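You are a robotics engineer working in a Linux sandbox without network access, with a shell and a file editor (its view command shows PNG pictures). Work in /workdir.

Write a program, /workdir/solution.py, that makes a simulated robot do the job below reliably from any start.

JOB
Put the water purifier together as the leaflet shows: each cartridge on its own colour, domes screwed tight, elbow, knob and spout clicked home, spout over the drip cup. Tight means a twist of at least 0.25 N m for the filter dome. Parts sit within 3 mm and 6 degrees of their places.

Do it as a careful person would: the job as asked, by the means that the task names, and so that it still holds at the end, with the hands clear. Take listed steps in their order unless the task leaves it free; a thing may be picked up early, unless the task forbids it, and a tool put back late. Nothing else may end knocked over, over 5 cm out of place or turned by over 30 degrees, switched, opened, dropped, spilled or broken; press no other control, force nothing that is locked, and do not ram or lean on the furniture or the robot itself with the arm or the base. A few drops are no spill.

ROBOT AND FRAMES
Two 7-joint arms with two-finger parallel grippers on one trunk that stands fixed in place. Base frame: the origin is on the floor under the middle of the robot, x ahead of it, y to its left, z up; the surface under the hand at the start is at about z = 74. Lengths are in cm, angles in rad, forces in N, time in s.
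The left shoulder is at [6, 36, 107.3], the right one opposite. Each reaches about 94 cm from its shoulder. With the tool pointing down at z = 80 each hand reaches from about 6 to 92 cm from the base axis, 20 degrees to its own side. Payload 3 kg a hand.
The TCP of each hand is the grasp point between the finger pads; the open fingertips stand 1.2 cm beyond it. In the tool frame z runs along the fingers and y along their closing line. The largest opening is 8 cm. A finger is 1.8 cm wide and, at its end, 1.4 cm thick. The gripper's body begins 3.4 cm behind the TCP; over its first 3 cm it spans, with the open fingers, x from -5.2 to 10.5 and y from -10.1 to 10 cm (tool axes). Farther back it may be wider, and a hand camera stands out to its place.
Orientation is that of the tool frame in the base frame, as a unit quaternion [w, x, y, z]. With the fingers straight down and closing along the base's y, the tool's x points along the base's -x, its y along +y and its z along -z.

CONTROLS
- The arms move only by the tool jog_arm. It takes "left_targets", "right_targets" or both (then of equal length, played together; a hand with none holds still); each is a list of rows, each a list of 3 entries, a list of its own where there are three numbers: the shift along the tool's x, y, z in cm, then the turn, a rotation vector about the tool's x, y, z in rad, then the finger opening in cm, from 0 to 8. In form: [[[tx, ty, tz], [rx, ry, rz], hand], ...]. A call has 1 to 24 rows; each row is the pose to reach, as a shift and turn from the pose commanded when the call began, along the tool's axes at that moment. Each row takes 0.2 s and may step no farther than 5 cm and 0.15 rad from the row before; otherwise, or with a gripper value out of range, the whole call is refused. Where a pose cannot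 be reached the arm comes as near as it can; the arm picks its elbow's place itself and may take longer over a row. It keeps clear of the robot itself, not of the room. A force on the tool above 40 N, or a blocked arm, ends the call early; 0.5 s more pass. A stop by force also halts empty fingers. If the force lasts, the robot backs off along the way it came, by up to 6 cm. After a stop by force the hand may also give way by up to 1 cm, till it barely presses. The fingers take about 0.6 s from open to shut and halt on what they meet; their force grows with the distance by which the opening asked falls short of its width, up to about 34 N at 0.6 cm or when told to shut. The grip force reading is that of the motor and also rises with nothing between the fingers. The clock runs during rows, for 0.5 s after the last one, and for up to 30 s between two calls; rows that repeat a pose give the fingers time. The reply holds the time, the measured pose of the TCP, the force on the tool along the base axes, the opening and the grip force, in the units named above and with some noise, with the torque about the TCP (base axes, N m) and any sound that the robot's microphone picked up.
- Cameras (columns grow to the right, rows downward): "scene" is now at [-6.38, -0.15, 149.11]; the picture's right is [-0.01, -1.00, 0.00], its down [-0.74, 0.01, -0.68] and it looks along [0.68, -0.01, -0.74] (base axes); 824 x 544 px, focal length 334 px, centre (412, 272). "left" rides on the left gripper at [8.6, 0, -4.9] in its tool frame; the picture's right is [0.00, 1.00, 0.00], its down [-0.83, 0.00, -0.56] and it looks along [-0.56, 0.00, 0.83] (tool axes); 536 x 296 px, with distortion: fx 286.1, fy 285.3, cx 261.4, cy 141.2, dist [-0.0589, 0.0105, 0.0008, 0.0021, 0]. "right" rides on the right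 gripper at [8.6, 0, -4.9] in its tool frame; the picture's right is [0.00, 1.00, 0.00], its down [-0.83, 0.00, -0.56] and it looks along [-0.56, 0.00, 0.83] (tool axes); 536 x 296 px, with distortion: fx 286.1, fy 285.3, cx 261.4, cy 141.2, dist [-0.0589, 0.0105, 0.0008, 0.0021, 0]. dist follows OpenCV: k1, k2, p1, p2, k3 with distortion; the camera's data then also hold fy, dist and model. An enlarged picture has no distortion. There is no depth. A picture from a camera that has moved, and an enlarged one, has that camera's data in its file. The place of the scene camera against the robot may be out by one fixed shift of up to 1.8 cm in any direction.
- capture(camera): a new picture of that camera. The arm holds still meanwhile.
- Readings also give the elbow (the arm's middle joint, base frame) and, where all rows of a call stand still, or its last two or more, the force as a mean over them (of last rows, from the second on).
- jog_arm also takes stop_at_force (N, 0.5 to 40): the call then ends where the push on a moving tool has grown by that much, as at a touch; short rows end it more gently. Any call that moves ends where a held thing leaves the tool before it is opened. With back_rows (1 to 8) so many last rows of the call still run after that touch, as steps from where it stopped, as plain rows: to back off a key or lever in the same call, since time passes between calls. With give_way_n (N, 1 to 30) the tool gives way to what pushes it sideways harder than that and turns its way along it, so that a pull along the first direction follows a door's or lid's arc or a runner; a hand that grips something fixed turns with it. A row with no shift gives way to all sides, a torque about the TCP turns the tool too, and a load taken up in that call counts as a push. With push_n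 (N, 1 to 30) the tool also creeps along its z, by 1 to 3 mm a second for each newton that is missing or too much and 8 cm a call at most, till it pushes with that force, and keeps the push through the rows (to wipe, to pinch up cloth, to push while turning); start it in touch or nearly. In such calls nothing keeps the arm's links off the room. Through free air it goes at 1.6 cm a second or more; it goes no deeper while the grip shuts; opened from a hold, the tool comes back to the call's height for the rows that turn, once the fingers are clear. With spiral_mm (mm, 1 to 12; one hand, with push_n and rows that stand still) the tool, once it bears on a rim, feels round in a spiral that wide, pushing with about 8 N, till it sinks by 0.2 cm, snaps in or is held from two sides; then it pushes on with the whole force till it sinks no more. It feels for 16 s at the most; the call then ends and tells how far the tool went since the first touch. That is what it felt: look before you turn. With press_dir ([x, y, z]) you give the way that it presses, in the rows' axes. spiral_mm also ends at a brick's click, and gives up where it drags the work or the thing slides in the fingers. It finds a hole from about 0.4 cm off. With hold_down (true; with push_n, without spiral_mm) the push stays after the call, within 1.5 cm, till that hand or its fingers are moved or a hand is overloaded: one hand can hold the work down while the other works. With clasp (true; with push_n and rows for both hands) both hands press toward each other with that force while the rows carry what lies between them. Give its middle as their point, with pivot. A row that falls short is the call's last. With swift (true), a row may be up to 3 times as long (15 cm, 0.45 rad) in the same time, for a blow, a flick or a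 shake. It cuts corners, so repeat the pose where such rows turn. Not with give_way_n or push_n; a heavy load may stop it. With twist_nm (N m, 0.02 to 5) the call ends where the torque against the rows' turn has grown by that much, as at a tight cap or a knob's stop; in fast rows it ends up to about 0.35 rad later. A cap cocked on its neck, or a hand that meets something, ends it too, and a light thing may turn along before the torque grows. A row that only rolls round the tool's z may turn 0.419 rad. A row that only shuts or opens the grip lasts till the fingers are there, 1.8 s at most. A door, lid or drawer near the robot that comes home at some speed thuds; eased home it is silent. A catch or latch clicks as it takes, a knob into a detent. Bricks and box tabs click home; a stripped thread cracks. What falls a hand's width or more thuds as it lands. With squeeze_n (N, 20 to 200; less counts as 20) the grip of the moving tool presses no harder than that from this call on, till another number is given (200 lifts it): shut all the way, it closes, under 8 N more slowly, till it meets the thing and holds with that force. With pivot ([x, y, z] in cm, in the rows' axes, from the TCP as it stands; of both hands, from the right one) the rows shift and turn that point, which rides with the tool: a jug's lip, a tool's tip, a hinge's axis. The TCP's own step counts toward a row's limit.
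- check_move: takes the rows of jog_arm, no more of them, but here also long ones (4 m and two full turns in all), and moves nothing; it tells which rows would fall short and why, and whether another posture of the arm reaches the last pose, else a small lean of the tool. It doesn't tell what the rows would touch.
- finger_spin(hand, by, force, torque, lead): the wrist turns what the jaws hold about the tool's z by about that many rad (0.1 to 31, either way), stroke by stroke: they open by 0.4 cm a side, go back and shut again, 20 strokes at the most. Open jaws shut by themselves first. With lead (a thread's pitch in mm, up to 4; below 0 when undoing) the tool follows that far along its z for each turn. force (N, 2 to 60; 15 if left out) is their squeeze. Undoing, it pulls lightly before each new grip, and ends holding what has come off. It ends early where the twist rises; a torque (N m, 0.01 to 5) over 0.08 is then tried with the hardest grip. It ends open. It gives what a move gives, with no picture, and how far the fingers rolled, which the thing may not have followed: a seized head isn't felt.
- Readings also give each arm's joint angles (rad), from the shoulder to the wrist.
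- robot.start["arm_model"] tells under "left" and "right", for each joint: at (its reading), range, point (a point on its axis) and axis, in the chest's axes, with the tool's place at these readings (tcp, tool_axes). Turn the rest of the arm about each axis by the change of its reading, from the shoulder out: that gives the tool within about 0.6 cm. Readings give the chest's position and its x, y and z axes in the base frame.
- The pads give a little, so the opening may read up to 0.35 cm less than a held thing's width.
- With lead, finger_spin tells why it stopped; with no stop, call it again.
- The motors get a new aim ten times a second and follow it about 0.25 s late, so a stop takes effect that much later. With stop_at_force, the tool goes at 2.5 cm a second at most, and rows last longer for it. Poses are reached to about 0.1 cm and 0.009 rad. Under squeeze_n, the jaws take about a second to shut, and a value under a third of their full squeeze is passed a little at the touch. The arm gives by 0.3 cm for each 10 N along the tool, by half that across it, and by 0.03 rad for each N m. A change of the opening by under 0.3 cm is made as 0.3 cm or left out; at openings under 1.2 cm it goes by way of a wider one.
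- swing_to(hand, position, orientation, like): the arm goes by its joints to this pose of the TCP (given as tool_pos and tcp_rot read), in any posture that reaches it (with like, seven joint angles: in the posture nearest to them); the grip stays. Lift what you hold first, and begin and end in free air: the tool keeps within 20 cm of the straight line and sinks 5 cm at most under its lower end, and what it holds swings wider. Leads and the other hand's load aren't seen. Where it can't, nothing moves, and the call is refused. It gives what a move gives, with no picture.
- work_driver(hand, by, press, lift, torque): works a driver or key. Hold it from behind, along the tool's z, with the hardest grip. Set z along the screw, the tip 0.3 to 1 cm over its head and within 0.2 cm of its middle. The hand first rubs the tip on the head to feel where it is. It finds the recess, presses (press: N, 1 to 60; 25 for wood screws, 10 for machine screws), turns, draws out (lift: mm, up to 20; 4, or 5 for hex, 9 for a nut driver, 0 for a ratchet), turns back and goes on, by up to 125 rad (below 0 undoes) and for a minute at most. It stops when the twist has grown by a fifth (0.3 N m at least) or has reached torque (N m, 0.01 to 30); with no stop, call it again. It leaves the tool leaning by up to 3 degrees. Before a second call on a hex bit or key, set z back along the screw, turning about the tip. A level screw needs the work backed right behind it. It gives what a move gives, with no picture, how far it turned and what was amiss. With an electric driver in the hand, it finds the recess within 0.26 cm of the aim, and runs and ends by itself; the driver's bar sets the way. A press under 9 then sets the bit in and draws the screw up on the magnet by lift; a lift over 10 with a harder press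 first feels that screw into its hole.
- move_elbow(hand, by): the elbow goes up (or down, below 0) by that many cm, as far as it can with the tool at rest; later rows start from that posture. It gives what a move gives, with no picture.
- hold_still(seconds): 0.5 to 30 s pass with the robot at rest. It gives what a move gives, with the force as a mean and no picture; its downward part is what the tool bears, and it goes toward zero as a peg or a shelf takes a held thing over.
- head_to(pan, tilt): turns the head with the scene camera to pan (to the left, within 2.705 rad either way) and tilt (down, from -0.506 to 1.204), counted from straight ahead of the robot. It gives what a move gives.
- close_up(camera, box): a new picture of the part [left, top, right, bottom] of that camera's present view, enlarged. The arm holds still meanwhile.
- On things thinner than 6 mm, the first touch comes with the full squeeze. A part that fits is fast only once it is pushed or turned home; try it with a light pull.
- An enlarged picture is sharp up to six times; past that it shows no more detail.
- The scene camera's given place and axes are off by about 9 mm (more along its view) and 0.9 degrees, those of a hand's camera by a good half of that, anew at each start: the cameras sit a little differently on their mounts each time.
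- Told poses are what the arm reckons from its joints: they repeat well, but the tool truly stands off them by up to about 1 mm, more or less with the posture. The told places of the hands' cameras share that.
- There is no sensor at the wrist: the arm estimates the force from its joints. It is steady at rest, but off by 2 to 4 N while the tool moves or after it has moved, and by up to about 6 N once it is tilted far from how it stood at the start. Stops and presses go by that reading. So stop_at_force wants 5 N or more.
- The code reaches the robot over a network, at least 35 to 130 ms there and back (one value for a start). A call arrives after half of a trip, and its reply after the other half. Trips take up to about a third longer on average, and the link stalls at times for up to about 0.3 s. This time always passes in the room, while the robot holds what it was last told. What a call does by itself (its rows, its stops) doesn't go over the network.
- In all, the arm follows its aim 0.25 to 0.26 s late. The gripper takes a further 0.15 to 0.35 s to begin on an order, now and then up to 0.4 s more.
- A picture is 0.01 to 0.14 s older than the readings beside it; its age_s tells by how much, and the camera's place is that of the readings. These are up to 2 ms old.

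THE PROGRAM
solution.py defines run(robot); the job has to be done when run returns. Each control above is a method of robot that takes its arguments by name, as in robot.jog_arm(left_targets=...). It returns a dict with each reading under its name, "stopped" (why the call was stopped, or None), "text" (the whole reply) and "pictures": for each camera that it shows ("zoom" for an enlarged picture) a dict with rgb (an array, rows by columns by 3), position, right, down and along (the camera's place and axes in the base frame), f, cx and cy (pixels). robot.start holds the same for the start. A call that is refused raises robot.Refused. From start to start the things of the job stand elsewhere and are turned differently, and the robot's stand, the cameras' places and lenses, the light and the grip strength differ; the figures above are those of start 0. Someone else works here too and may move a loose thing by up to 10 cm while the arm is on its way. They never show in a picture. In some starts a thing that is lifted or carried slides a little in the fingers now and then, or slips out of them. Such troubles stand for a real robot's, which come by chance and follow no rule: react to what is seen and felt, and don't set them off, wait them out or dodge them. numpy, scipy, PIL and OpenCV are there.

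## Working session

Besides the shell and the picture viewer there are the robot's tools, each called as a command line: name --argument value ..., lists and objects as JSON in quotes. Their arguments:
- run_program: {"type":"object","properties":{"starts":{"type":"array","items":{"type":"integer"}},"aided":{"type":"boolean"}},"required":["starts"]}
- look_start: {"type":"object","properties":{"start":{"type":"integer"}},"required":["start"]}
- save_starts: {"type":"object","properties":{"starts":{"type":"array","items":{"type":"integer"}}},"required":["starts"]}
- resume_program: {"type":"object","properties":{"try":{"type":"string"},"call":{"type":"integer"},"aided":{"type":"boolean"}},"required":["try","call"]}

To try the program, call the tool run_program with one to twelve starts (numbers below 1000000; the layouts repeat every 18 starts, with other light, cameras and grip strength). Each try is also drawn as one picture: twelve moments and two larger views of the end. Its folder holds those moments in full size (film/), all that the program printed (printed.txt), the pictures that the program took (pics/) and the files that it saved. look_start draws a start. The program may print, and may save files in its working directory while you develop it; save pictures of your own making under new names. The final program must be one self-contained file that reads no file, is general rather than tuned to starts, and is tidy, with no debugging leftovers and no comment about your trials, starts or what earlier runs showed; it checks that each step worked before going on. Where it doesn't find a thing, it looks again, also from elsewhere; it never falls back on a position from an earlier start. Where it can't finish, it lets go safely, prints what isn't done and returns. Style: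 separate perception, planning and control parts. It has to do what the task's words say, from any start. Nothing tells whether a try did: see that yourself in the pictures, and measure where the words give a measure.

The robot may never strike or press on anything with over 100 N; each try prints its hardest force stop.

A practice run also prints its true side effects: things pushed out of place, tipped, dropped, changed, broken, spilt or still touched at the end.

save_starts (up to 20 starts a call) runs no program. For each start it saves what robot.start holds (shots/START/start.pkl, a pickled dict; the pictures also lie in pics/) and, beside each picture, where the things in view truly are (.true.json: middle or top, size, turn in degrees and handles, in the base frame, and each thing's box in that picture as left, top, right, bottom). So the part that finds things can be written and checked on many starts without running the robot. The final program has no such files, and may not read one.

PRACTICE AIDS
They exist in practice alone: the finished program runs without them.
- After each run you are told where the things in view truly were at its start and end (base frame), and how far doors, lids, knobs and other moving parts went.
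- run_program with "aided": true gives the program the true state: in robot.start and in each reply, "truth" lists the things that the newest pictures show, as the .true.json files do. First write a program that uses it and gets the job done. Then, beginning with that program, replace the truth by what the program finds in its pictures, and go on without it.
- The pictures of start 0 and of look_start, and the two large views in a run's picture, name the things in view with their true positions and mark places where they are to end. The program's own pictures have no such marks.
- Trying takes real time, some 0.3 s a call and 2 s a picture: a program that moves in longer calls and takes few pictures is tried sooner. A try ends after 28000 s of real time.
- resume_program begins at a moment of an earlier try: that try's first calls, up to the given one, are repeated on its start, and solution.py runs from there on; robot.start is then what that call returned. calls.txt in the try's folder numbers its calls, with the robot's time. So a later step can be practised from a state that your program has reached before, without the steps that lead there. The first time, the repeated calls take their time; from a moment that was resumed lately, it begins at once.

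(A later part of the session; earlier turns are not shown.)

```bash
cd /workdir && cat src/h_plan.py
```

```text
# ======================================================================================
# Planning: grips, regrips, viewpoints and ways through the air
# ======================================================================================

FAR = 6.0                  # a gap beyond which nothing matters
HEADROOM = 3.5             # kept over the tallest part, and from the walls, between two jobs
STEEPEST = np.radians(68)  # how far a hand may lean
PARKED = np.array([0.0, -0.9, 0.0, 1.9, 0.0, 1.1, -0.8])
MAST = cylinder(8.0, 0, 165, pose((-10, 0, 0)))
FINGERS = 2 * len(FINGER_BALLS)

# A visit of a hand to a part: the part's pose, the tool's pose, and the posture there.
Visit = namedtuple("Visit", "hand grip part tool posture cost")
# A place for a part: its pose when it is let go, its pose after that, what it sits in, and how deep.
Berth = namedtuple("Berth", "release rest seat depth cost")
# What a hand holds, and that part's pose in the tool's frame.
Load = namedtuple("Load", "thing grip frame")


class Setback(Exception):
    """A step did not go as planned."""


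def gaps(centres, radii, solids):
    """How far each ball is from the nearest of the solids."""
    nearest = np.full(centres.shape[:-1], FAR + np.max(radii))
    if nearest.size:
        flat = centres.reshape(-1, 3)
        low, high = flat.min(0), flat.max(0)
        for solid in solids:
            extent = np.abs(solid.frame[:3, :3]) @ solid.half + solid.radius + FAR / 2 + np.max(radii)
            if np.all(solid.frame[:3, 3] + extent > low) and np.all(solid.frame[:3, 3] - extent < high):
                nearest = np.minimum(nearest, distances(solid, centres))
    return np.minimum(nearest - radii, FAR)


def raised(frames, heights):
    return pose(np.multiply.outer(heights, EZ)) @ frames


def backed(tools, lengths):
    return tools @ pose(np.multiply.outer(-np.asarray(lengths), EZ))


def effort(postures, others):
    return norm((postures - others) * JOINT_WEIGHTS)


def other_hand(hand):
    return HANDS[1 - HANDS.index(hand)]


def paced(frames, stride, twist=0.125):
    """Evenly spaced poses along a way, none farther from the one before than the stride and the twist."""
    errors = pose_errors(frames[1:], frames[:-1])
    marks = np.r_[0, np.cumsum(np.maximum(100 * norm(errors[:, :3]) / stride, norm(errors[:, 3:]) / twist) + 1e-6)]
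    places = np.interp(np.linspace(0, marks[-1], int(marks[-1]) + 2)[1:], marks, np.arange(len(frames)))
    legs = np.minimum(places.astype(int), len(frames) - 2)
    return np.array([blend(frames[leg], frames[leg + 1], [place - leg])[0] for leg, place in zip(legs, places)])


class Planner:
    """Chooses where the hands go. It reads the world and the robot's state, and moves nothing."""

    def __init__(self, world, state):
        self.world, self.state, self.arms = world, state, state.arms
        self.failed = []           # poses of the tool at which a visit went wrong

    # ---- Clearance ----

    def swept_balls(self, hand):
        """The balls round the open gripper and what it holds, in the tool's frame."""
        load, balls = self.state.loads[hand], gripper_balls(8.0)
        if load is None:
            return np.vstack([balls, gripper_balls(0.0)[:FINGERS]])
        hull = apply(load.frame, load.thing.kind.shape.hull)
        return np.vstack([gripper_balls(load.grip.width), np.column_stack([hull, np.zeros(len(hull))])])

    def held_things(self):
        return [load.thing for load in self.state.loads.values() if load]

    def robot_solids(self, hand, other_posture):
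        return [MAST] + self.arms[other_hand(hand)].body(other_posture, 8.0)

    def arm_gap(self, hand, postures, obstacles, other_posture=PARKED):
        """The arm's least gap to the obstacles and to the rest of the robot, less what it must keep."""
        arm = self.arms[hand]
        centres, radii = arm.ball_centres(postures), arm.balls[:, 3] + np.where(arm.links < 5, 2.5, 1.2)
        return np.min([gaps(centres[..., which, :], radii[which] + doubt, solids).min(-1) for which, doubt, solids in
                       ((arm.links > 0, self.world.doubt, obstacles + [self.world.table_top()]),
                        (arm.links > 0, 0.0, self.robot_solids(hand, other_posture)), (arm.links > 2, 0.0, arm.column))], 0)

    def air_gap(self, hand, postures):
        """How much room the arm, its hand and its load have to spare above the parts."""
        world, balls, other = self.world, self.swept_balls(hand), self.state.posture(other_hand(hand))
        room = world.tall_obstacles() + [world.slab(*self.held_things())]
        centres, radii = apply(self.arms[hand].tool(postures), balls[:, :3]), balls[:, 3] + 2.0
        return np.min([gaps(centres, radii + world.doubt, room).min(-1), self.arm_gap(hand, postures, room, other),
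                       gaps(centres, radii, self.robot_solids(hand, other) + self.arms[hand].column).min(-1)], 0)

    def aloft(self, tools, balls):
        """The tool's poses raised over the parts, and then drawn away from the walls."""
        lowest = (apply(tools, balls[..., :3])[..., 2] - balls[..., 3]).min(-1)
        above = raised(tools, np.maximum(self.world.ceiling(*self.held_things()) + HEADROOM - lowest, 0))
        wall_gap = gaps(apply(above, balls[..., :3]), balls[..., 3], self.world.tall_obstacles()).min(-1)
        away = np.multiply.outer(np.maximum(HEADROOM - wall_gap, 0), self.world.table[:3, :3] @ (-1, 1, 0))
        return above, pose(away) @ above

    def way_down(self, hand, visit):
        """The poses from the air down to a visit."""
        start = visit.tool if self.state.loads[hand] else backed(visit.tool, visit.grip.back)
        above, entry = self.aloft(start, self.swept_balls(hand))
        return np.array([entry, above, start, visit.tool])

    def can_follow(self, hand, way, posture, *without):
        postures, arrives = self.arms[hand].follow(paced(way, 4.0), posture)
        return bool(arrives and self.arms[hand].freedom(postures).min() > 0.05
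                    and self.arm_gap(hand, postures, self.world.obstacles(*without)).min() > -0.3)

    # ---- Visits ----

    def hand_costs(self, thing, parts, tools, grips):
        """What it costs that the open hand comes down to the tool's poses; endless where it would touch something."""
        kind, balls = thing.kind, gripper_balls(np.array([grip.opening for grip in grips]))
        starts = backed(tools, [grip.back for grip in grips])
        ways = np.concatenate([tools[None], raised(starts, np.array([[0.6], [2.0], [4.5], [8.0]]))])
        centres, radii = apply(ways, balls[..., :3]), balls[0, :, 3]
        gap = gaps(centres, radii, self.world.solids(thing) + self.world.clutter).min(0)
        wall_gap = gaps(centres[::4], radii, self.world.walls).min((0, 2)) - 0.3
        finger_gap, hand_gap = gap[:, :FINGERS].min(1) + kind.slack, np.minimum(gap[:, FINGERS:].min(1), wall_gap)
        own_gap = gaps(apply(inverse(parts) @ ways, balls[..., :3]), radii, kind.shape.solids).min((0, 2))
        costs = 1.5 * ramp(finger_gap, 0.8, 0.1) + 1.5 * ramp(hand_gap, 2.5, 0.5)
        return np.where((finger_gap > 0.1) & (hand_gap > 0.5) & ((own_gap > 0.1) | (kind is RING)), costs, np.inf)

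    def arm_costs(self, hand, thing, parts, tools, grips):
        """For each swivel and pose of the tool a posture and its cost, which is endless if it cannot be had."""
        arm, hull = self.arms[hand], thing.kind.shape.hull
        postures, arrives = arm.postures_for(tools)
        costs, good = np.full(arrives.shape, np.inf), np.nonzero(arrives & (arm.freedom(postures) > 0.08))
        if len(good[0]):
            tools, parts = tools[good[1]], parts[good[1]]
            lift = np.maximum(self.world.ceiling(thing) + HEADROOM - apply(parts, hull)[..., 2].min(1), 0)
            way, rises = arm.follow(raised(tools, np.outer([0, 0.33, 0.67, 1], lift)), postures[good])
            starts = backed(tools, np.array([grip.back for grip in grips])[good[1]])
            rises &= arm.solve(starts, postures[good], 5)[1]
            gap, freedom = self.arm_gap(hand, way[::3], self.world.obstacles(thing)).min(0), arm.freedom(way).min(0)
            jumpy = effort(way[1:], way[:-1]).max(0)
            cost = 0.35 * effort(way[0], EASY_POSTURE) + ramp(gap, 3, 0) + 1.5 * ramp(freedom, 0.4, 0.08) + 0.6 * jumpy
            costs[good] = np.where(rises & (gap > 0) & (freedom > 0.08) & (jumpy < 1.0), cost, np.inf)
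        return postures, costs

    def visits(self, thing, frames, grips, hands=HANDS, every=1):
        """For each pose of the part, the visits that can be made to it with the grips."""
        parts = frames[:, None] @ thing.kind.symmetries[::every]
        tools = parts[:, :, None] @ np.array([grip.frame for grip in grips])
        balls = gripper_balls(np.array([grip.opening for grip in grips]))
        floor_gap = (np.einsum("fsgk,gbk->fsgb", tools[..., 2, :3], balls[..., :3]) - balls[..., 3]
                     + tools[..., 2, 3:] - TABLE_Z)
        node, spun, which = np.nonzero((-tools[..., 2, 2] > np.cos(STEEPEST)) & (floor_gap[..., FINGERS:].min(-1) > 0.5)
                                       & (floor_gap.min(-1) + thing.kind.slack > 0.05))
        found = [[] for _ in frames]
        for start in range(0, len(node), 400):
            some = np.s_[start:start + 400]
            rows = [node[some], parts[node[some], spun[some]], tools[node[some], spun[some], which[some]], which[some]]
            costs = self.hand_costs(thing, rows[1], rows[2], [grips[index] for index in rows[3]])
            nodes, poses, places, indices, costs = (row[np.isfinite(costs)] for row in (*rows, costs))
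            costs = costs + 1.2 * (1 + places[:, 2, 2]) + 1.5 * np.abs(places[:, 2, 1])
            for failure in self.failed:
                costs += 2.0 * (norm(pose_errors(places, failure) * (30, 30, 30, 1, 1, 1)) < 0.7)
            for hand in hands if len(nodes) else ():
                postures, more = self.arm_costs(hand, thing, poses, places, [grips[index] for index in indices])
                for row in np.nonzero(np.isfinite(more.min(0)))[0]:
                    swivel, chosen = more[:, row].argmin(), grips[indices[row]]
                    found[nodes[row]].append(Visit(hand, chosen, poses[row], places[row], postures[swivel, row],
                                                   costs[row] + more[swivel, row] + chosen.cost))
        return found

    # ---- Where to put a part down on its way ----

    def free_spots(self, thing, count=4):
        """Roomy places on the table within easy reach, well apart from each other."""
        world, size = self.world, thing.kind.shape.size
        spots = world.table_points(2.0, 4 + min(size, 4))
        room = np.min([distances(solid, spots + EZ) for solid in world.obstacles(thing)], 0)
        tall = np.min([distances(solid, spots + 7 * EZ) for solid in world.obstacles(thing)], 0)
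        reach = np.min([norm(spots[:, :2] - arm.shoulder[:2]) for arm in self.arms.values()], 0)
        worth = (np.minimum(room, size + 4) + 0.5 * np.minimum(tall, 14) - 0.2 * np.maximum(np.abs(reach - 55) - 10, 0)
                 - 0.04 * norm(spots - thing.centre) - 0.06 * norm(spots - world.the(BASE).centre))
        worth[room < min(size, 3.0) + 1.5] = -np.inf
        chosen = []
        while len(chosen) < count and np.isfinite(worth.max()):
            chosen.append(spots[worth.argmax()])
            worth[norm(spots - chosen[-1]) < 14] = -np.inf
        return chosen

    def berths(self, thing, every_rest):
        """Places where the part can wait for a new grip: upright ones, or in every way that it can rest."""
        kind, world, berths = thing.kind, self.world, []
        rests = [(rest, rest) for rest in kind.rests if every_rest != (rest[2, 2] > 0.999)] + kind.flops * every_rest
        for rank, spot in enumerate(self.free_spots(thing)):
            for release, rest in rests:
                for frame in pose(spot) @ kind.headings(rest, np.pi / 4):
                    hull = apply(frame @ rest, kind.shape.hull)
                    if gaps(hull, 0.0, world.obstacles(thing)).min() > 1.5:
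                        berths.append(Berth(frame @ release, frame @ rest, None, 0.0, 0.15 * rank + 0.5 * every_rest))
        for holder, hole in world.holes() if kind.plug and not every_rest else ():
            if gaps(hole[:3, 3] + EZ, 0.0, world.solids(thing, holder)) > 2.6:
                for frame in hole @ spin(np.arange(18) * np.pi / 9):
                    if gaps(apply(frame, kind.shape.hull), 0.0, world.obstacles(thing, holder)).min() > 0.6:
                        berths.append(Berth(frame, frame, holder, 1.2, 0.5))
        return berths

    # ---- Transfers ----

    def cheapest(self, visits, grips):
        """The least cost of the visits, for each hand and grip."""
        table, index = np.full((len(HANDS), len(grips)), np.inf), {id(grip): at for at, grip in enumerate(grips)}
        for visit in visits:
            cell = HANDS.index(visit.hand), index[id(visit.grip)]
            table[cell] = min(table[cell], visit.cost)
        return table

    def best_pair(self, picks, places):
        """The pick that goes best with one of the places."""
        def total(pick):
            fitting = [place for place in places if place.hand == pick.hand and place.grip is pick.grip]
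            onward = min((place.cost + 0.3 * effort(place.posture, pick.posture) for place in fitting), default=np.inf)
            there = effort(pick.posture, self.state.posture(pick.hand))
            return pick.cost + onward + 0.25 * there + 0.5 * (pick.hand != self.state.busy_hand)
        return min(((total(pick), pick) for pick in picks), key=lambda pair: pair[0], default=(np.inf, None))

    def transfer(self, thing, goal, patience=2):
        """The next pick and berth on the cheapest way to the goal, with the cost of the whole way."""
        grips, extra = thing.kind.grips, 3.0
        picks = self.visits(thing, thing.pose[None], grips)[0]
        ends = self.visits(thing, goal.release[None], [grip for grip in grips if grip.final])[0]
        (cost, pick), berth = self.best_pair(picks, ends), goal
        berths, places, takes = [], [], []
        for every_rest in (False, True)[:patience]:
            if cost < 9 + 6 * every_rest or not picks or not ends:
                break
            more = self.berths(thing, every_rest)
            if not more:
                continue
            arriving = self.visits(thing, np.array([each.release for each in more]), grips, every=2)
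            berths, places = berths + more, places + arriving
            takes += [found if np.allclose(each.rest, each.release) else self.visits(thing, each.rest[None], grips, every=2)[0]
                      for each, found in zip(more, arriving)]
            put, take = (np.array([self.cheapest(found, grips) for found in each]) for each in (places, takes))
            put += np.array([each.cost + extra for each in berths])[:, None, None]
            onward = self.cheapest(ends, grips)
            for _ in range(3):
                to_go = (take + onward).min((1, 2))
                onward = np.minimum(onward, (put + to_go[:, None, None]).min(0))
            totals = (self.cheapest(picks, grips) + put).min((1, 2)) + to_go
            for index in np.argsort(totals)[:6]:
                first, visit = self.best_pair(picks, places[index])
                total = first + berths[index].cost + extra + to_go[index]
                if total < cost:
                    cost, pick, berth = total, visit, berths[index]
        return cost, pick, berth

    def placing(self, hand, berths):
        """The best visit by which the hand can leave its load at one of the berths, and that berth."""
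        load = self.state.loads[hand]
        found = self.visits(load.thing, np.array([berth.release for berth in berths]),
                            [load.grip._replace(frame=inverse(load.frame))], [hand])
        choices = [(visit.cost + berth.cost + 0.3 * effort(visit.posture, self.state.posture(hand)), visit, berth)
                   for berth, visits in zip(berths, found) for visit in visits]
        return min(choices, key=lambda choice: choice[0], default=(0, None, None))[1:]

    # ---- Viewpoints ----

    def viewpoint(self, hand, points, distance, earlier=(), then=None, seen_thing=None, apart=0.6):
        """A posture from which the hand's camera sees the points, from another side than the earlier views."""
        arm, world, target, now = self.arms[hand], self.world, points.mean(0), self.state.posture(hand)
        turns = (spin(np.arange(12) * np.pi / 6)[:, None] @ spin(np.radians([0, -20, 20, 40]), EY) @ DOWN).reshape(-1, 4, 4)
        turns = np.concatenate([turns, pose(axes=arm.tool(np.array([now, now if then is None else then]))[:, :3, :3])])
        offsets = [(0, 0, 1), (-0.45, 0, 1), (0.45, 0, 1), (0, -0.25, 1)][:4 if norm(points - target).max() < 8 else 1]
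        rays = ((turns @ CAMERA_MOUNT)[:, None, :3, :3] @ unit(offsets)[..., None]).reshape(-1, 3)
        turns, balls = np.repeat(turns, len(offsets), 0), self.swept_balls(hand)
        tools = pose(target - apply(turns, CAMERA_MOUNT[:3, 3])) @ turns
        lowest = (apply(tools, balls[:, :3])[..., 2] - balls[:, 3]).min(1)
        far = np.maximum(distance, (world.ceiling() + HEADROOM + world.doubt - lowest) / np.maximum(-rays[:, 2], 0.3))
        tools, eyes = pose(-far[:, None] * rays) @ tools, target - far[:, None] * rays
        lines = points + np.linspace(0.04, 0.7, 16)[:, None, None, None] * (eyes[:, None] - points)
        hidden = (gaps(lines, 0.0, world.obstacles(seen_thing)).min(0) < -0.1).mean(1)
        costs = 4 * hidden + 0.06 * (far - distance) + 2 * np.abs(-rays[:, 2] - 0.86) + 5 * (-rays[:, 2] < 0.55)
        for view in earlier:
            costs += 6 * ramp(angle_between(rays, target - view.eye), apart, 0)
        postures, arrives = (np.concatenate([first[None], rest]) for first, rest in
                             zip(arm.solve(tools, np.tile(now, (len(tools), 1))), arm.postures_for(tools)))
        costs = costs + 0.5 * effort(postures, now) + 0.2 * effort(postures, EASY_POSTURE)
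        costs += 0.08 * max(norm(target[:2] - arm.shoulder[:2]) - 65, 0)
        if then is not None:
            costs += 0.4 * effort(postures, then)
        costs[~arrives | (arm.freedom(postures) < 0.15)] = np.inf
        order = np.argsort(costs.ravel())[:np.isfinite(costs).sum()]
        candidates = postures.reshape(-1, 7)[order]
        clear = self.air_gap(hand, candidates) > 0.5 if len(order) else np.zeros(0, bool)
        return (costs.ravel()[order][clear][0], candidates[clear][0]) if clear.any() else (np.inf, None)

    # ---- Ways through the air ----

    def route(self, hand, goal):
        """Close-set postures that lead to the goal above the parts and clear of the walls."""
        arm, start = self.arms[hand], self.state.posture(hand)
        ends, middle = np.array([start, goal]), np.array([52, arm.shoulder[1] * 0.4, 0])
        need, best = min(0.0, self.air_gap(hand, ends).min() - 0.2), (-np.inf, None)
        tools, detours = arm.tool(ends), [[]]
        for up, inward in ((5, 0.1), (10, 0.3), (18, 0.6), (28, 1.0)):
            shifts = (middle - tools[:, :3, 3]) * (inward, inward, 0) + up * EZ
            eased = arm.follow(pose(np.multiply.outer([0.33, 0.67, 1], shifts)) @ tools, ends)[0][-1]
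            detours += [[eased.mean(0)], list(eased)]
        detours += [[eased[0], via, eased[1]] for via in (EASY_POSTURE - (0, 0.4, 0, 0, 0, 0, 0), PARKED)] + [[PARKED]]
        for detour in detours:
            corners = [start, *detour, goal]
            postures = np.vstack([start] + [np.linspace(a, b, int(np.abs(b - a).max() / 0.06) + 2)[1:]
                                            for a, b in zip(corners, corners[1:])])
            gap = self.air_gap(hand, postures).min()
            if gap >= need:
                return postures
            best = max(best, (gap, postures), key=lambda pair: pair[0])
        if best[0] < need - 1.0:
            raise Setback("no clear way through the air")
        return best[1]

    def glide(self, hand, route):
        """Poses that lead the tool along the route, straight if possible; None if the arm would not follow well."""
        arm = self.arms[hand]
        curved, need = arm.tool(route), min(0.0, self.air_gap(hand, route).min() - 0.2)
        straight = pose(np.linspace(curved[0, :3, 3], curved[-1, :3, 3], len(route)), curved[:, :3, :3])
        for way in (straight, curved):
            tools = paced(way, 4.0)
            postures, arrives = arm.follow(tools, route[0])
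            steps = np.abs(np.diff(np.vstack([route[0], postures]), axis=0)).max()
            if (arrives and steps < 0.3 and arm.freedom(postures).min() > min(0.05, arm.freedom(route[0]))
                    and np.abs(postures[-1] - route[-1]).max() < 0.9 and self.air_gap(hand, postures).min() >= need):
                return tools
        return None
```

```bash
cd /workdir && cat src/i_rig.py src/j_sight.py
```

```text
# ======================================================================================
# Control: the robot's moves, grips and pictures
# ======================================================================================

# Lengths of a row in cm.
BRISK, CAREFUL, CREEPING = 4.0, 1.3, 0.1
TOUCH = 8.0                # N at which a guarded move ends
PICTURE_SIZES = {"scene": np.array([824, 544]), "left": np.array([536, 296]), "right": np.array([536, 296])}


class Rig:
    """The robot, with what it last reported."""

    def __init__(self, robot):
        self.robot, self.readings = robot, robot.start
        chest = pose(self.readings["chest position"], np.transpose(self.readings["chest axes"]))
        self.arms = {hand: Arm(self.readings["arm_model"][hand], chest, inward) for hand, inward in zip(HANDS, (-EY, EY))}
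        self.cameras = {"scene": Camera(1.2, 0.02), "left": Camera(), "right": Camera()}
        self.openings, self.loads = dict.fromkeys(HANDS, 8.0), dict.fromkeys(HANDS)
        self.busy_hand, self.heard = None, ""

    # ---- Readings ----

    def posture(self, hand):
        return np.array(self.readings[f"{hand}_joint angles"], float)

    def tool(self, hand):
        return pose(self.readings[f"{hand}_tool_pos"],
                    Rotation.from_quat(np.roll(self.readings[f"{hand}_tcp_rot"], -1)).as_matrix())

    def width(self, hand):
        return self.readings[f"{hand}_width"]

    def holds(self, hand, grip):
        """Whether the fingers stand as far apart as they do on the part."""
        return max(grip.width - 0.75, 0.15) < self.width(hand) < grip.width + 0.5

    # ---- Moves ----

    def call(self, name, **arguments):
        """Calls a control; tells whether it ran to its end."""
        self.readings = getattr(self.robot, name)(**arguments)
        self.heard += self.readings["text"]
        log_call(name, arguments, self.readings)  # DEV
        return not self.readings["stopped"]

    def jog(self, hand, tools, **options):
        """Leads the tool through the poses, a row each; tells whether it got to the last."""
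        for start in range(0, len(tools), 22):
            steps = inverse(self.tool(hand)) @ tools[start:start + 22]
            rows = [[step[:3, 3].tolist(), turn_vector(step[:3, :3]).tolist(), float(self.openings[hand])] for step in steps]
            try:
                if not self.call("jog_arm", **{f"{hand}_targets": rows}, **options):
                    return False
            except self.robot.Refused as refusal:
                raise Setback(f"a move was refused: {refusal}") from None
        return True

    def lead(self, hand, way, stride, **options):
        """Leads the tool on straight lines through the poses of a way; tells whether nothing stopped it."""
        return self.jog(hand, paced(np.array([self.tool(hand), *way]), stride, min(0.125, 0.04 + stride / 25)), **options)

    def miss(self, hand, tool):
        errors = pose_errors(tool, self.tool(hand))
        return max(100 * norm(errors[:3]), 10 * norm(errors[3:]))

    def move(self, hand, way, stride):
        """Leads the tool along a way on which it should meet nothing."""
        if not self.lead(hand, way, stride) or self.miss(hand, way[-1]) > 0.8:
            raise Setback(f"the {hand} hand did not get where it should ({self.readings['stopped']})")
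        self.check_load(hand)

    def trim(self, hand, tool):
        """Brings the tool exactly to a pose nearby."""
        for _ in range(3):
            if self.miss(hand, tool) > 0.05:
                self.move(hand, [tool], 0.6)

    def feel(self, hand, tool, force=TOUCH, stride=0.3):
        """Moves the tool toward a pose till it meets so much force; returns how high above that pose it ends."""
        self.lead(hand, [tool], stride, stop_at_force=force)
        return self.tool(hand)[2, 3] - tool[2, 3]

    def swing(self, hand, route):
        """Goes along the postures by the joints, in legs short enough to keep to them."""
        longest, last = 4 if self.loads[hand] else 9, 0
        leg = longest
        while last < len(route) - 1:
            ahead = min(last + leg, len(route) - 1)
            tool = self.arms[hand].tool(route[ahead])
            try:
                arrived = self.call("swing_to", hand=hand, position=tool[:3, 3].tolist(), like=route[ahead].tolist(),
                                    orientation=np.roll(Rotation.from_matrix(tool[:3, :3]).as_quat(), 1).tolist())
            except self.robot.Refused as refusal:
                if leg == 1:
                    raise Setback(f"a swing was refused: {refusal}") from None
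                leg //= 2
                continue
            if not arrived:
                raise Setback(f"a swing was stopped: {self.readings['stopped']}")
            self.check_load(hand)
            last, leg = ahead, longest

    def travel(self, planner, hand, goal, will_do=None):
        """Takes the hand through the air to a posture, or to another with the same pose of the tool that will do."""
        if hand != self.busy_hand:
            resting, self.busy_hand = self.busy_hand, hand
            if resting:
                self.fly(planner, resting, PARKED)
        self.fly(planner, hand, goal, will_do)

    def fly(self, planner, hand, goal, will_do=None):
        if np.abs(self.posture(hand) - goal).max() < 0.02:
            return
        tools = planner.glide(hand, planner.route(hand, goal))
        if tools is not None:
            if not self.jog(hand, tools):
                raise Setback(f"the {hand} hand was stopped on its way: {self.readings['stopped']}")
            self.check_load(hand)
            there = self.miss(hand, tools[-1]) < 1.0
            if there and (will_do(self.posture(hand)) if will_do else np.abs(self.posture(hand) - goal).max() < 0.45):
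                return
        self.swing(hand, planner.route(hand, goal))

    def park(self, planner):
        for hand in HANDS:
            self.fly(planner, hand, PARKED)
        self.busy_hand = None

    # ---- Fingers ----

    def set_fingers(self, hand, opening, **options):
        self.openings[hand] = opening
        self.jog(hand, np.array([self.tool(hand)] * 2), **options)

    def check_load(self, hand):
        load = self.loads[hand]
        if load and not self.holds(hand, load.grip):
            raise Setback(f"the {load.thing.kind.name} slipped out of the fingers")

    # ---- Pictures ----

    def body_in_view_of(self, camera):
        return [solid for hand in HANDS for solid in (finger_solids(self.tool(hand), self.width(hand)) if hand == camera
                                                      else self.arms[hand].body(self.posture(hand), self.width(hand)))]

    def enlarged(self, camera, middle, size):
        """A picture of a part of the camera's view, kept inside its frame."""
        whole = PICTURE_SIZES[camera]
        size = whole * np.clip(np.max(size / whole), 1 / 6, 1)
        corner = np.clip(middle - size / 2, 0, whole - size)
        return self.robot.close_up(camera=camera, box=[int(edge) for edge in (*corner, *(corner + size))])["pictures"]["zoom"]

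    def hand_view(self, hand, points=None, border=1.5):
        """What the hand's camera shows of the points and a border round them, or of everything."""
        middle, size = PICTURE_SIZES[hand] / 2, PICTURE_SIZES[hand]
        if points is not None:
            lens = self.robot.start["pictures"][hand]
            local = apply(inverse(self.tool(hand) @ CAMERA_MOUNT), points)
            scales = lens["f"] / np.maximum(local[:, 2:], 3.0)
            pixels = np.clip(local[:, :2] * scales + (lens["cx"], lens["cy"]), 0, size)
            low, high = (pixels - border * scales).min(0), (pixels + border * scales).max(0)
            middle, size = (low + high) / 2, high - low
        picture = self.enlarged(hand, middle, size)
        log_picture(picture, hand, self)  # DEV
        return View(picture, self.cameras[hand], self.body_in_view_of(hand))

    def scene_view(self):
        return View(self.robot.capture(camera="scene")["pictures"]["scene"], self.cameras["scene"],
                    self.body_in_view_of("scene"))

    def mosaic(self, points):
        """The scene camera's view of the points, joined from enlarged pictures."""
        whole = self.robot.capture(camera="scene")["pictures"]["scene"]
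        pixels = np.clip(View(whole, self.cameras["scene"]).project(points)[0], 0, PICTURE_SIZES["scene"])
        low, high, size = pixels.min(0), pixels.max(0), PICTURE_SIZES["scene"] / 4
        columns, rows = (np.linspace(low[i] + size[i] / 2, high[i] - size[i] / 2,
                                     max(int(np.ceil((high[i] - low[i] - 10) / (size[i] - 10))), 1)) for i in (0, 1))
        tiles = [self.enlarged("scene", np.array([column, row]), size) for row in rows for column in columns]
        picture = stitched(whole, tiles)
        log_picture(picture, "scene", self)  # DEV
        return View(picture, self.cameras["scene"], self.body_in_view_of("scene"))
# ======================================================================================
# Perception: choosing where to look, and keeping the world up to date
# ======================================================================================

BASE_MARKS = np.array([frame[:3, 3] for frame in (*NECKS, ELBOW_SOCKET, SPOUT_SOCKET, KNOB_STEM, CUP_RIM)])
WORK_AREA = np.array([(x, y, z) for x in (-58, 45) for y in (-36, 32) for z in (0, 8)])      # round the base
ON_THE_TABLE = np.array([1, 1, 0.01, 3e-4, 3e-4, 0.1])       # how the base's pose may be off, for each cm of shift


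class Sight:
    """Finds things with all three cameras."""

    def __init__(self, rig, world, planner):
        self.rig, self.world, self.planner = rig, world, planner

    # ---- Views ----

    def go_and_look(self, points, distance, hands=HANDS, earlier=(), then=None, thing=None, apart=0.6):
        """Takes a hand to where it sees the points well; returns that hand."""
        choices = []
        for hand in sorted(hands, key=lambda hand: hand != self.rig.busy_hand):
            if not choices or choices[0][0] > 2.5:
                marks = points[spread_over(9, len(points))]
                cost, posture = self.planner.viewpoint(hand, marks, distance, earlier, then, thing, apart)
                choices.append((cost + 1.5 * (hand != self.rig.busy_hand), hand, posture))
        _, hand, posture = min(choices, key=lambda choice: choice[0])
        if posture is None:
            raise Setback("no place to look from")
        self.rig.travel(self.planner, hand, posture)
        return hand

    def focus(self, views, *things):
        """Lets everything else hide what lies behind it in the views."""
        return [view.cover(self.world.obstacles(*things, *self.planner.held_things())) for view in views]

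    # ---- The base and the cameras ----

    def find_fixtures(self):
        """Finds the base, the leaflet and the table in a wide view."""
        world, view = self.world, self.rig.scene_view()
        if view.table_tone is None:
            view.learn_table_tone(flat_grid((40, -35), (85, 35), 1, TABLE_Z).reshape(-1, 3))
        world.things = [thing for thing in world.things if thing.kind is not LEAFLET]
        if not (world.the(BASE) or find_fixture(world, BASE, view)):
            raise Setback("the purifier's base is not in sight")
        find_fixture(world, LEAFLET, view)
        find_table(world, view)
        return view

    def calibrate(self, hand):
        """Looks at the base from several sides, which tells both its pose and how the hand's camera sits."""
        world, camera = self.world, self.rig.cameras[hand]
        base, doubt, views, close_ups, seen = world.the(BASE), max(1.5 * world.doubt, 0.5), [], [], []
        spread = ON_THE_TABLE * (3.0 if world.doubt else 0.04)
        for distance in (30, 22, 22, 24, 26, 28):
            view = self.rig.hand_view(self.go_and_look(apply(base.pose, BASE_MARKS), distance, [hand], views, apart=1.0))
            if view.table_tone is None:
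                view.cover(claimed=world.solids()).learn_table_tone(world.table_points(0.7, 3))
            views += self.focus([view], base)
            match = best_fit(BASE.shape, self.guesses_round(base, doubt), [view], (0.3, 0.3, 0.3, 0.008, 0.008, 0.015), 3)
            log_match("calibrate", BASE, match, [view])  # DEV
            if match.score < LIKELY:
                continue
            marks = apply(match.pose, BASE_MARKS)
            marks = marks[view.shows(marks)]
            for mark in marks[np.argsort(view.project(marks)[0][:, 0])][np.unique([0, len(marks) // 2, len(marks) - 1])]:
                close_ups += self.focus([self.rig.hand_view(hand, mark[None], 4.5)], base)
                near = refine(BASE.shape, match.pose, close_ups[-1:], (0.1, 0.1, 0.1, 0.002, 0.002, 0.004), reaches=(0.12, 0.08))
                seen.append(sightings(BASE.shape, near, close_ups[-1], 0.06))
            prior = pose((*base.pose[:2, 3], TABLE_Z), turn(turn_vector(base.pose[:3, :3])[2] * EZ))
            base.pose, doubt = adjust(BASE.shape, base.pose, seen, prior, spread, 1.0, camera), 1.0
            if len(close_ups) >= 11:
                base.pose = refine(BASE.shape, base.pose, close_ups, spread, prior, (0.12, 0.08, 0.06), camera)
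                log_match("calibrated", BASE, judged(BASE.shape, base.pose, close_ups), close_ups)  # DEV
                say("mount", offset_of(camera.mount_error, np.eye(4), np.zeros(3)).round(3), "rms", [round(float(np.median(np.abs(misses(base.pose, s)))), 3) for s in seen])  # DEV
                world.doubt = 0.0
                return
        raise Setback(f"the {hand} camera does not show the base well")

    def guesses_round(self, thing, reach):
        """The thing's pose, shifted and turned on its support by up to about that much."""
        shifts = flat_grid((-reach, -reach), (reach, reach), 0.4).reshape(-1, 3)
        turns = np.outer(np.linspace(-1, 1, 2 * int(reach) + 1) * 0.025 * int(reach), EZ)
        return nudged(thing.pose, np.array([(*shift, *twist) for shift in shifts for twist in turns]), thing.centre)

    def calibrate_scene(self, view):
        """Puts the scene camera right by the base, whose pose is known."""
        base = self.world.the(BASE)
        match = best_fit(BASE.shape, self.guesses_round(base, 6.0), [view], (0.4, 0.4, 0.5, 0.01, 0.01, 0.02), 2)
        adjust(BASE.shape, base.pose, [sightings(BASE.shape, match.pose, view, 0.1)], base.pose, np.zeros(6), 3, view.camera)
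        refine(BASE.shape, base.pose, [view], np.zeros(6), camera=view.camera)
        log_match("scene", BASE, judged(BASE.shape, base.pose, [view]), [view])  # DEV

    def survey(self):
        """The first look round: fixtures, cameras and parts."""
        world = self.world
        self.find_fixtures()
        self.rig.park(self.planner)
        world.things = []
        self.find_fixtures()
        mosaic = self.rig.mosaic(apply(world.the(BASE).pose, WORK_AREA))
        wide = self.rig.scene_view()
        for hand in sorted(HANDS, key=lambda hand: norm(self.rig.arms[hand].shoulder - world.the(BASE).centre)):
            self.calibrate(hand)
        self.calibrate_scene(mosaic)
        world.things = [world.the(BASE)]
        find_fixture(world, LEAFLET, wide)
        find_table(world, wide)
        for kind in (BOARD, BLOCK):
            find_fixture(world, kind, mosaic)
        self.read_paint(mosaic)
        find_parts(world, mosaic)
        self.complete(mosaic)
        world.clutter = clutter_in(world, wide)

    def read_paint(self, view):
        """Reads which colour is painted round each neck."""
        base, tones = self.world.the(BASE), []
        circle = apply(spin(np.linspace(0, 2 * np.pi, 60)), np.array([np.mean(PAINT_RADII), 0, DECK - NECKS[0][2, 3]]))
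        for neck in NECKS:
            values, seen = view.cover(base.solids).tones_at(apply(base.pose @ neck, circle))
            tones.append(np.median(values[seen] if seen.any() else values, 0))
        brightness, warmth, _ = np.transpose(tones)
        orange = int(warmth.argmax())
        black, white = sorted(set(range(3)) - {orange}, key=lambda index: brightness[index])
        self.world.paint = {black: "black", white: "white", orange: "orange"}

    # ---- Parts ----

    def complete(self, view, fallen=False):
        """Checks the doubtful parts from close by, and looks from above for those that the view did not show."""
        world = self.world
        spots = world.table_points(3.0, 1.0)
        spots = spots[(np.abs(apply(inverse(world.the(BASE).pose), spots) - WORK_AREA.mean(0)) < np.ptp(WORK_AREA, axis=0))
                      .all(1) & (norm(spots - world.the(BASE).centre) < 62)]
        unseen = np.where(view.cover(world.obstacles()).shows(spots + EZ / 2), 0.1, 1.0)
        unseen *= np.where(np.min([distances(solid, spots + 0.2 * EZ) for solid in world.solids()], 0) > 0, 1, 0.1)
        unseen *= ramp(norm(spots - world.the(BASE).centre), 75, 35)
        for _ in range(16):
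            for part in world.parts:
                if part.score < SURE and not self.inspect(part):
                    world.discard(part)
            find_parts(world, view, fallen)
            if any(part.score < SURE for part in world.parts):
                continue
            if not world.missing():
                return
            near = norm(spots[:, None] - spots) < 13
            patch = near[(near @ unseen).argmax()]
            try:
                view = self.rig.hand_view(self.go_and_look(spots[patch], 32), spots[patch], 4)
            except Setback:
                unseen[patch] *= 0.1
                continue
            unseen[view.cover(world.obstacles()).shows(spots + EZ / 2)] *= 0.05
            unseen[patch] *= 0.5
            find_parts(world, view, fallen)

    def search(self, thing):
        """Finds a part again that has been moved or dropped; returns it, or None."""
        world = self.world
        others = [part for part in world.all_of(thing.kind) if part is not thing]
        if thing in world.things:
            world.things.remove(thing)
        around = flat_grid(thing.centre - 9, thing.centre + 9, 9, TABLE_Z + 1).reshape(-1, 3)
        try:
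            find_parts(world, self.rig.hand_view(self.go_and_look(around, 34), around, 6), fallen=True)
        except Setback as setback:
            print(f"  {setback}")
        for part in world.parts:
            if part.score < SURE and not self.inspect(part):
                world.discard(part)
        if world.missing():
            self.rig.park(self.planner)
            self.complete(self.rig.mosaic(apply(world.the(BASE).pose, WORK_AREA)), fallen=True)
        return next((part for part in world.all_of(thing.kind) if part not in others), None)

    def inspect(self, thing, hand=None, then=None):
        """Measures a part's pose in two close views; tells whether it was there."""
        hull, views = apply(thing.pose, thing.kind.shape.hull), []
        for _ in range(2):
            try:
                hand = self.go_and_look(hull, 14 + 1.5 * thing.kind.shape.size, [hand] if hand else HANDS, views, then, thing)
            except Setback:
                if not views:
                    raise
                break
            views += self.focus([self.rig.hand_view(hand, hull, 2.5)], thing)
        match = local_fit(self.world, thing, views)
        log_match("inspect", thing.kind, match, views)  # DEV
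        if match.score < LIKELY or snugness(thing.kind.shape, match.pose, views) < SNUG:
            return False
        thing.pose, thing.score = match.pose, 1.0
        return True

    def glance(self, hand, thing, spread=0.15):
        """How a thing's pose fits what the hand sees from where it is."""
        shape = thing.kind.shape
        views = self.focus([self.rig.hand_view(hand, apply(thing.pose, shape.hull))], thing)
        sway = spread / shape.size
        match = judged(shape, refine(shape, thing.pose, views, (spread, spread, spread, sway, sway, sway)), views)
        log_match("glance", thing.kind, match, views)  # DEV
        return match

    def measure_load(self, hand):
        """Measures how the part sits in the fingers."""
        load, tool = self.rig.loads[hand], self.rig.tool(hand)
        shape = load.thing.kind.shape
        view = self.rig.hand_view(hand, apply(tool @ load.frame, shape.hull))
        view.told = inverse(tool) @ view.told
        match = held_fit(shape, load.frame, view)
        log_match("in hand", load.thing.kind, match, [view], load.frame)  # DEV
        if match.score > 0.6 * LIKELY:
            self.rig.loads[hand] = load._replace(frame=match.pose)

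    def measure_seat(self, hand, seat, around):
        """By how much a seat lies off its known pose as the hand sees it; None if it is not there."""
        shape, load, tool = seat.kind.shape, self.rig.loads[hand], self.rig.tool(hand)
        view = self.rig.hand_view(hand, around + flat_grid((-3, -3), (3, 3), 3).reshape(-1, 3), border=3)
        view.cover(self.world.obstacles(seat, load.thing), carried(tool @ load.frame, load.thing.kind.shape.solids))
        match = judged(shape, refine(shape, seat.pose, [view], (0.1, 0.1, 0.01, 0, 0, 0.002)), [view])
        log_match("seat", seat.kind, match, [view], seat.pose)  # DEV
        return apply(match.pose @ inverse(seat.pose), around) - around
```

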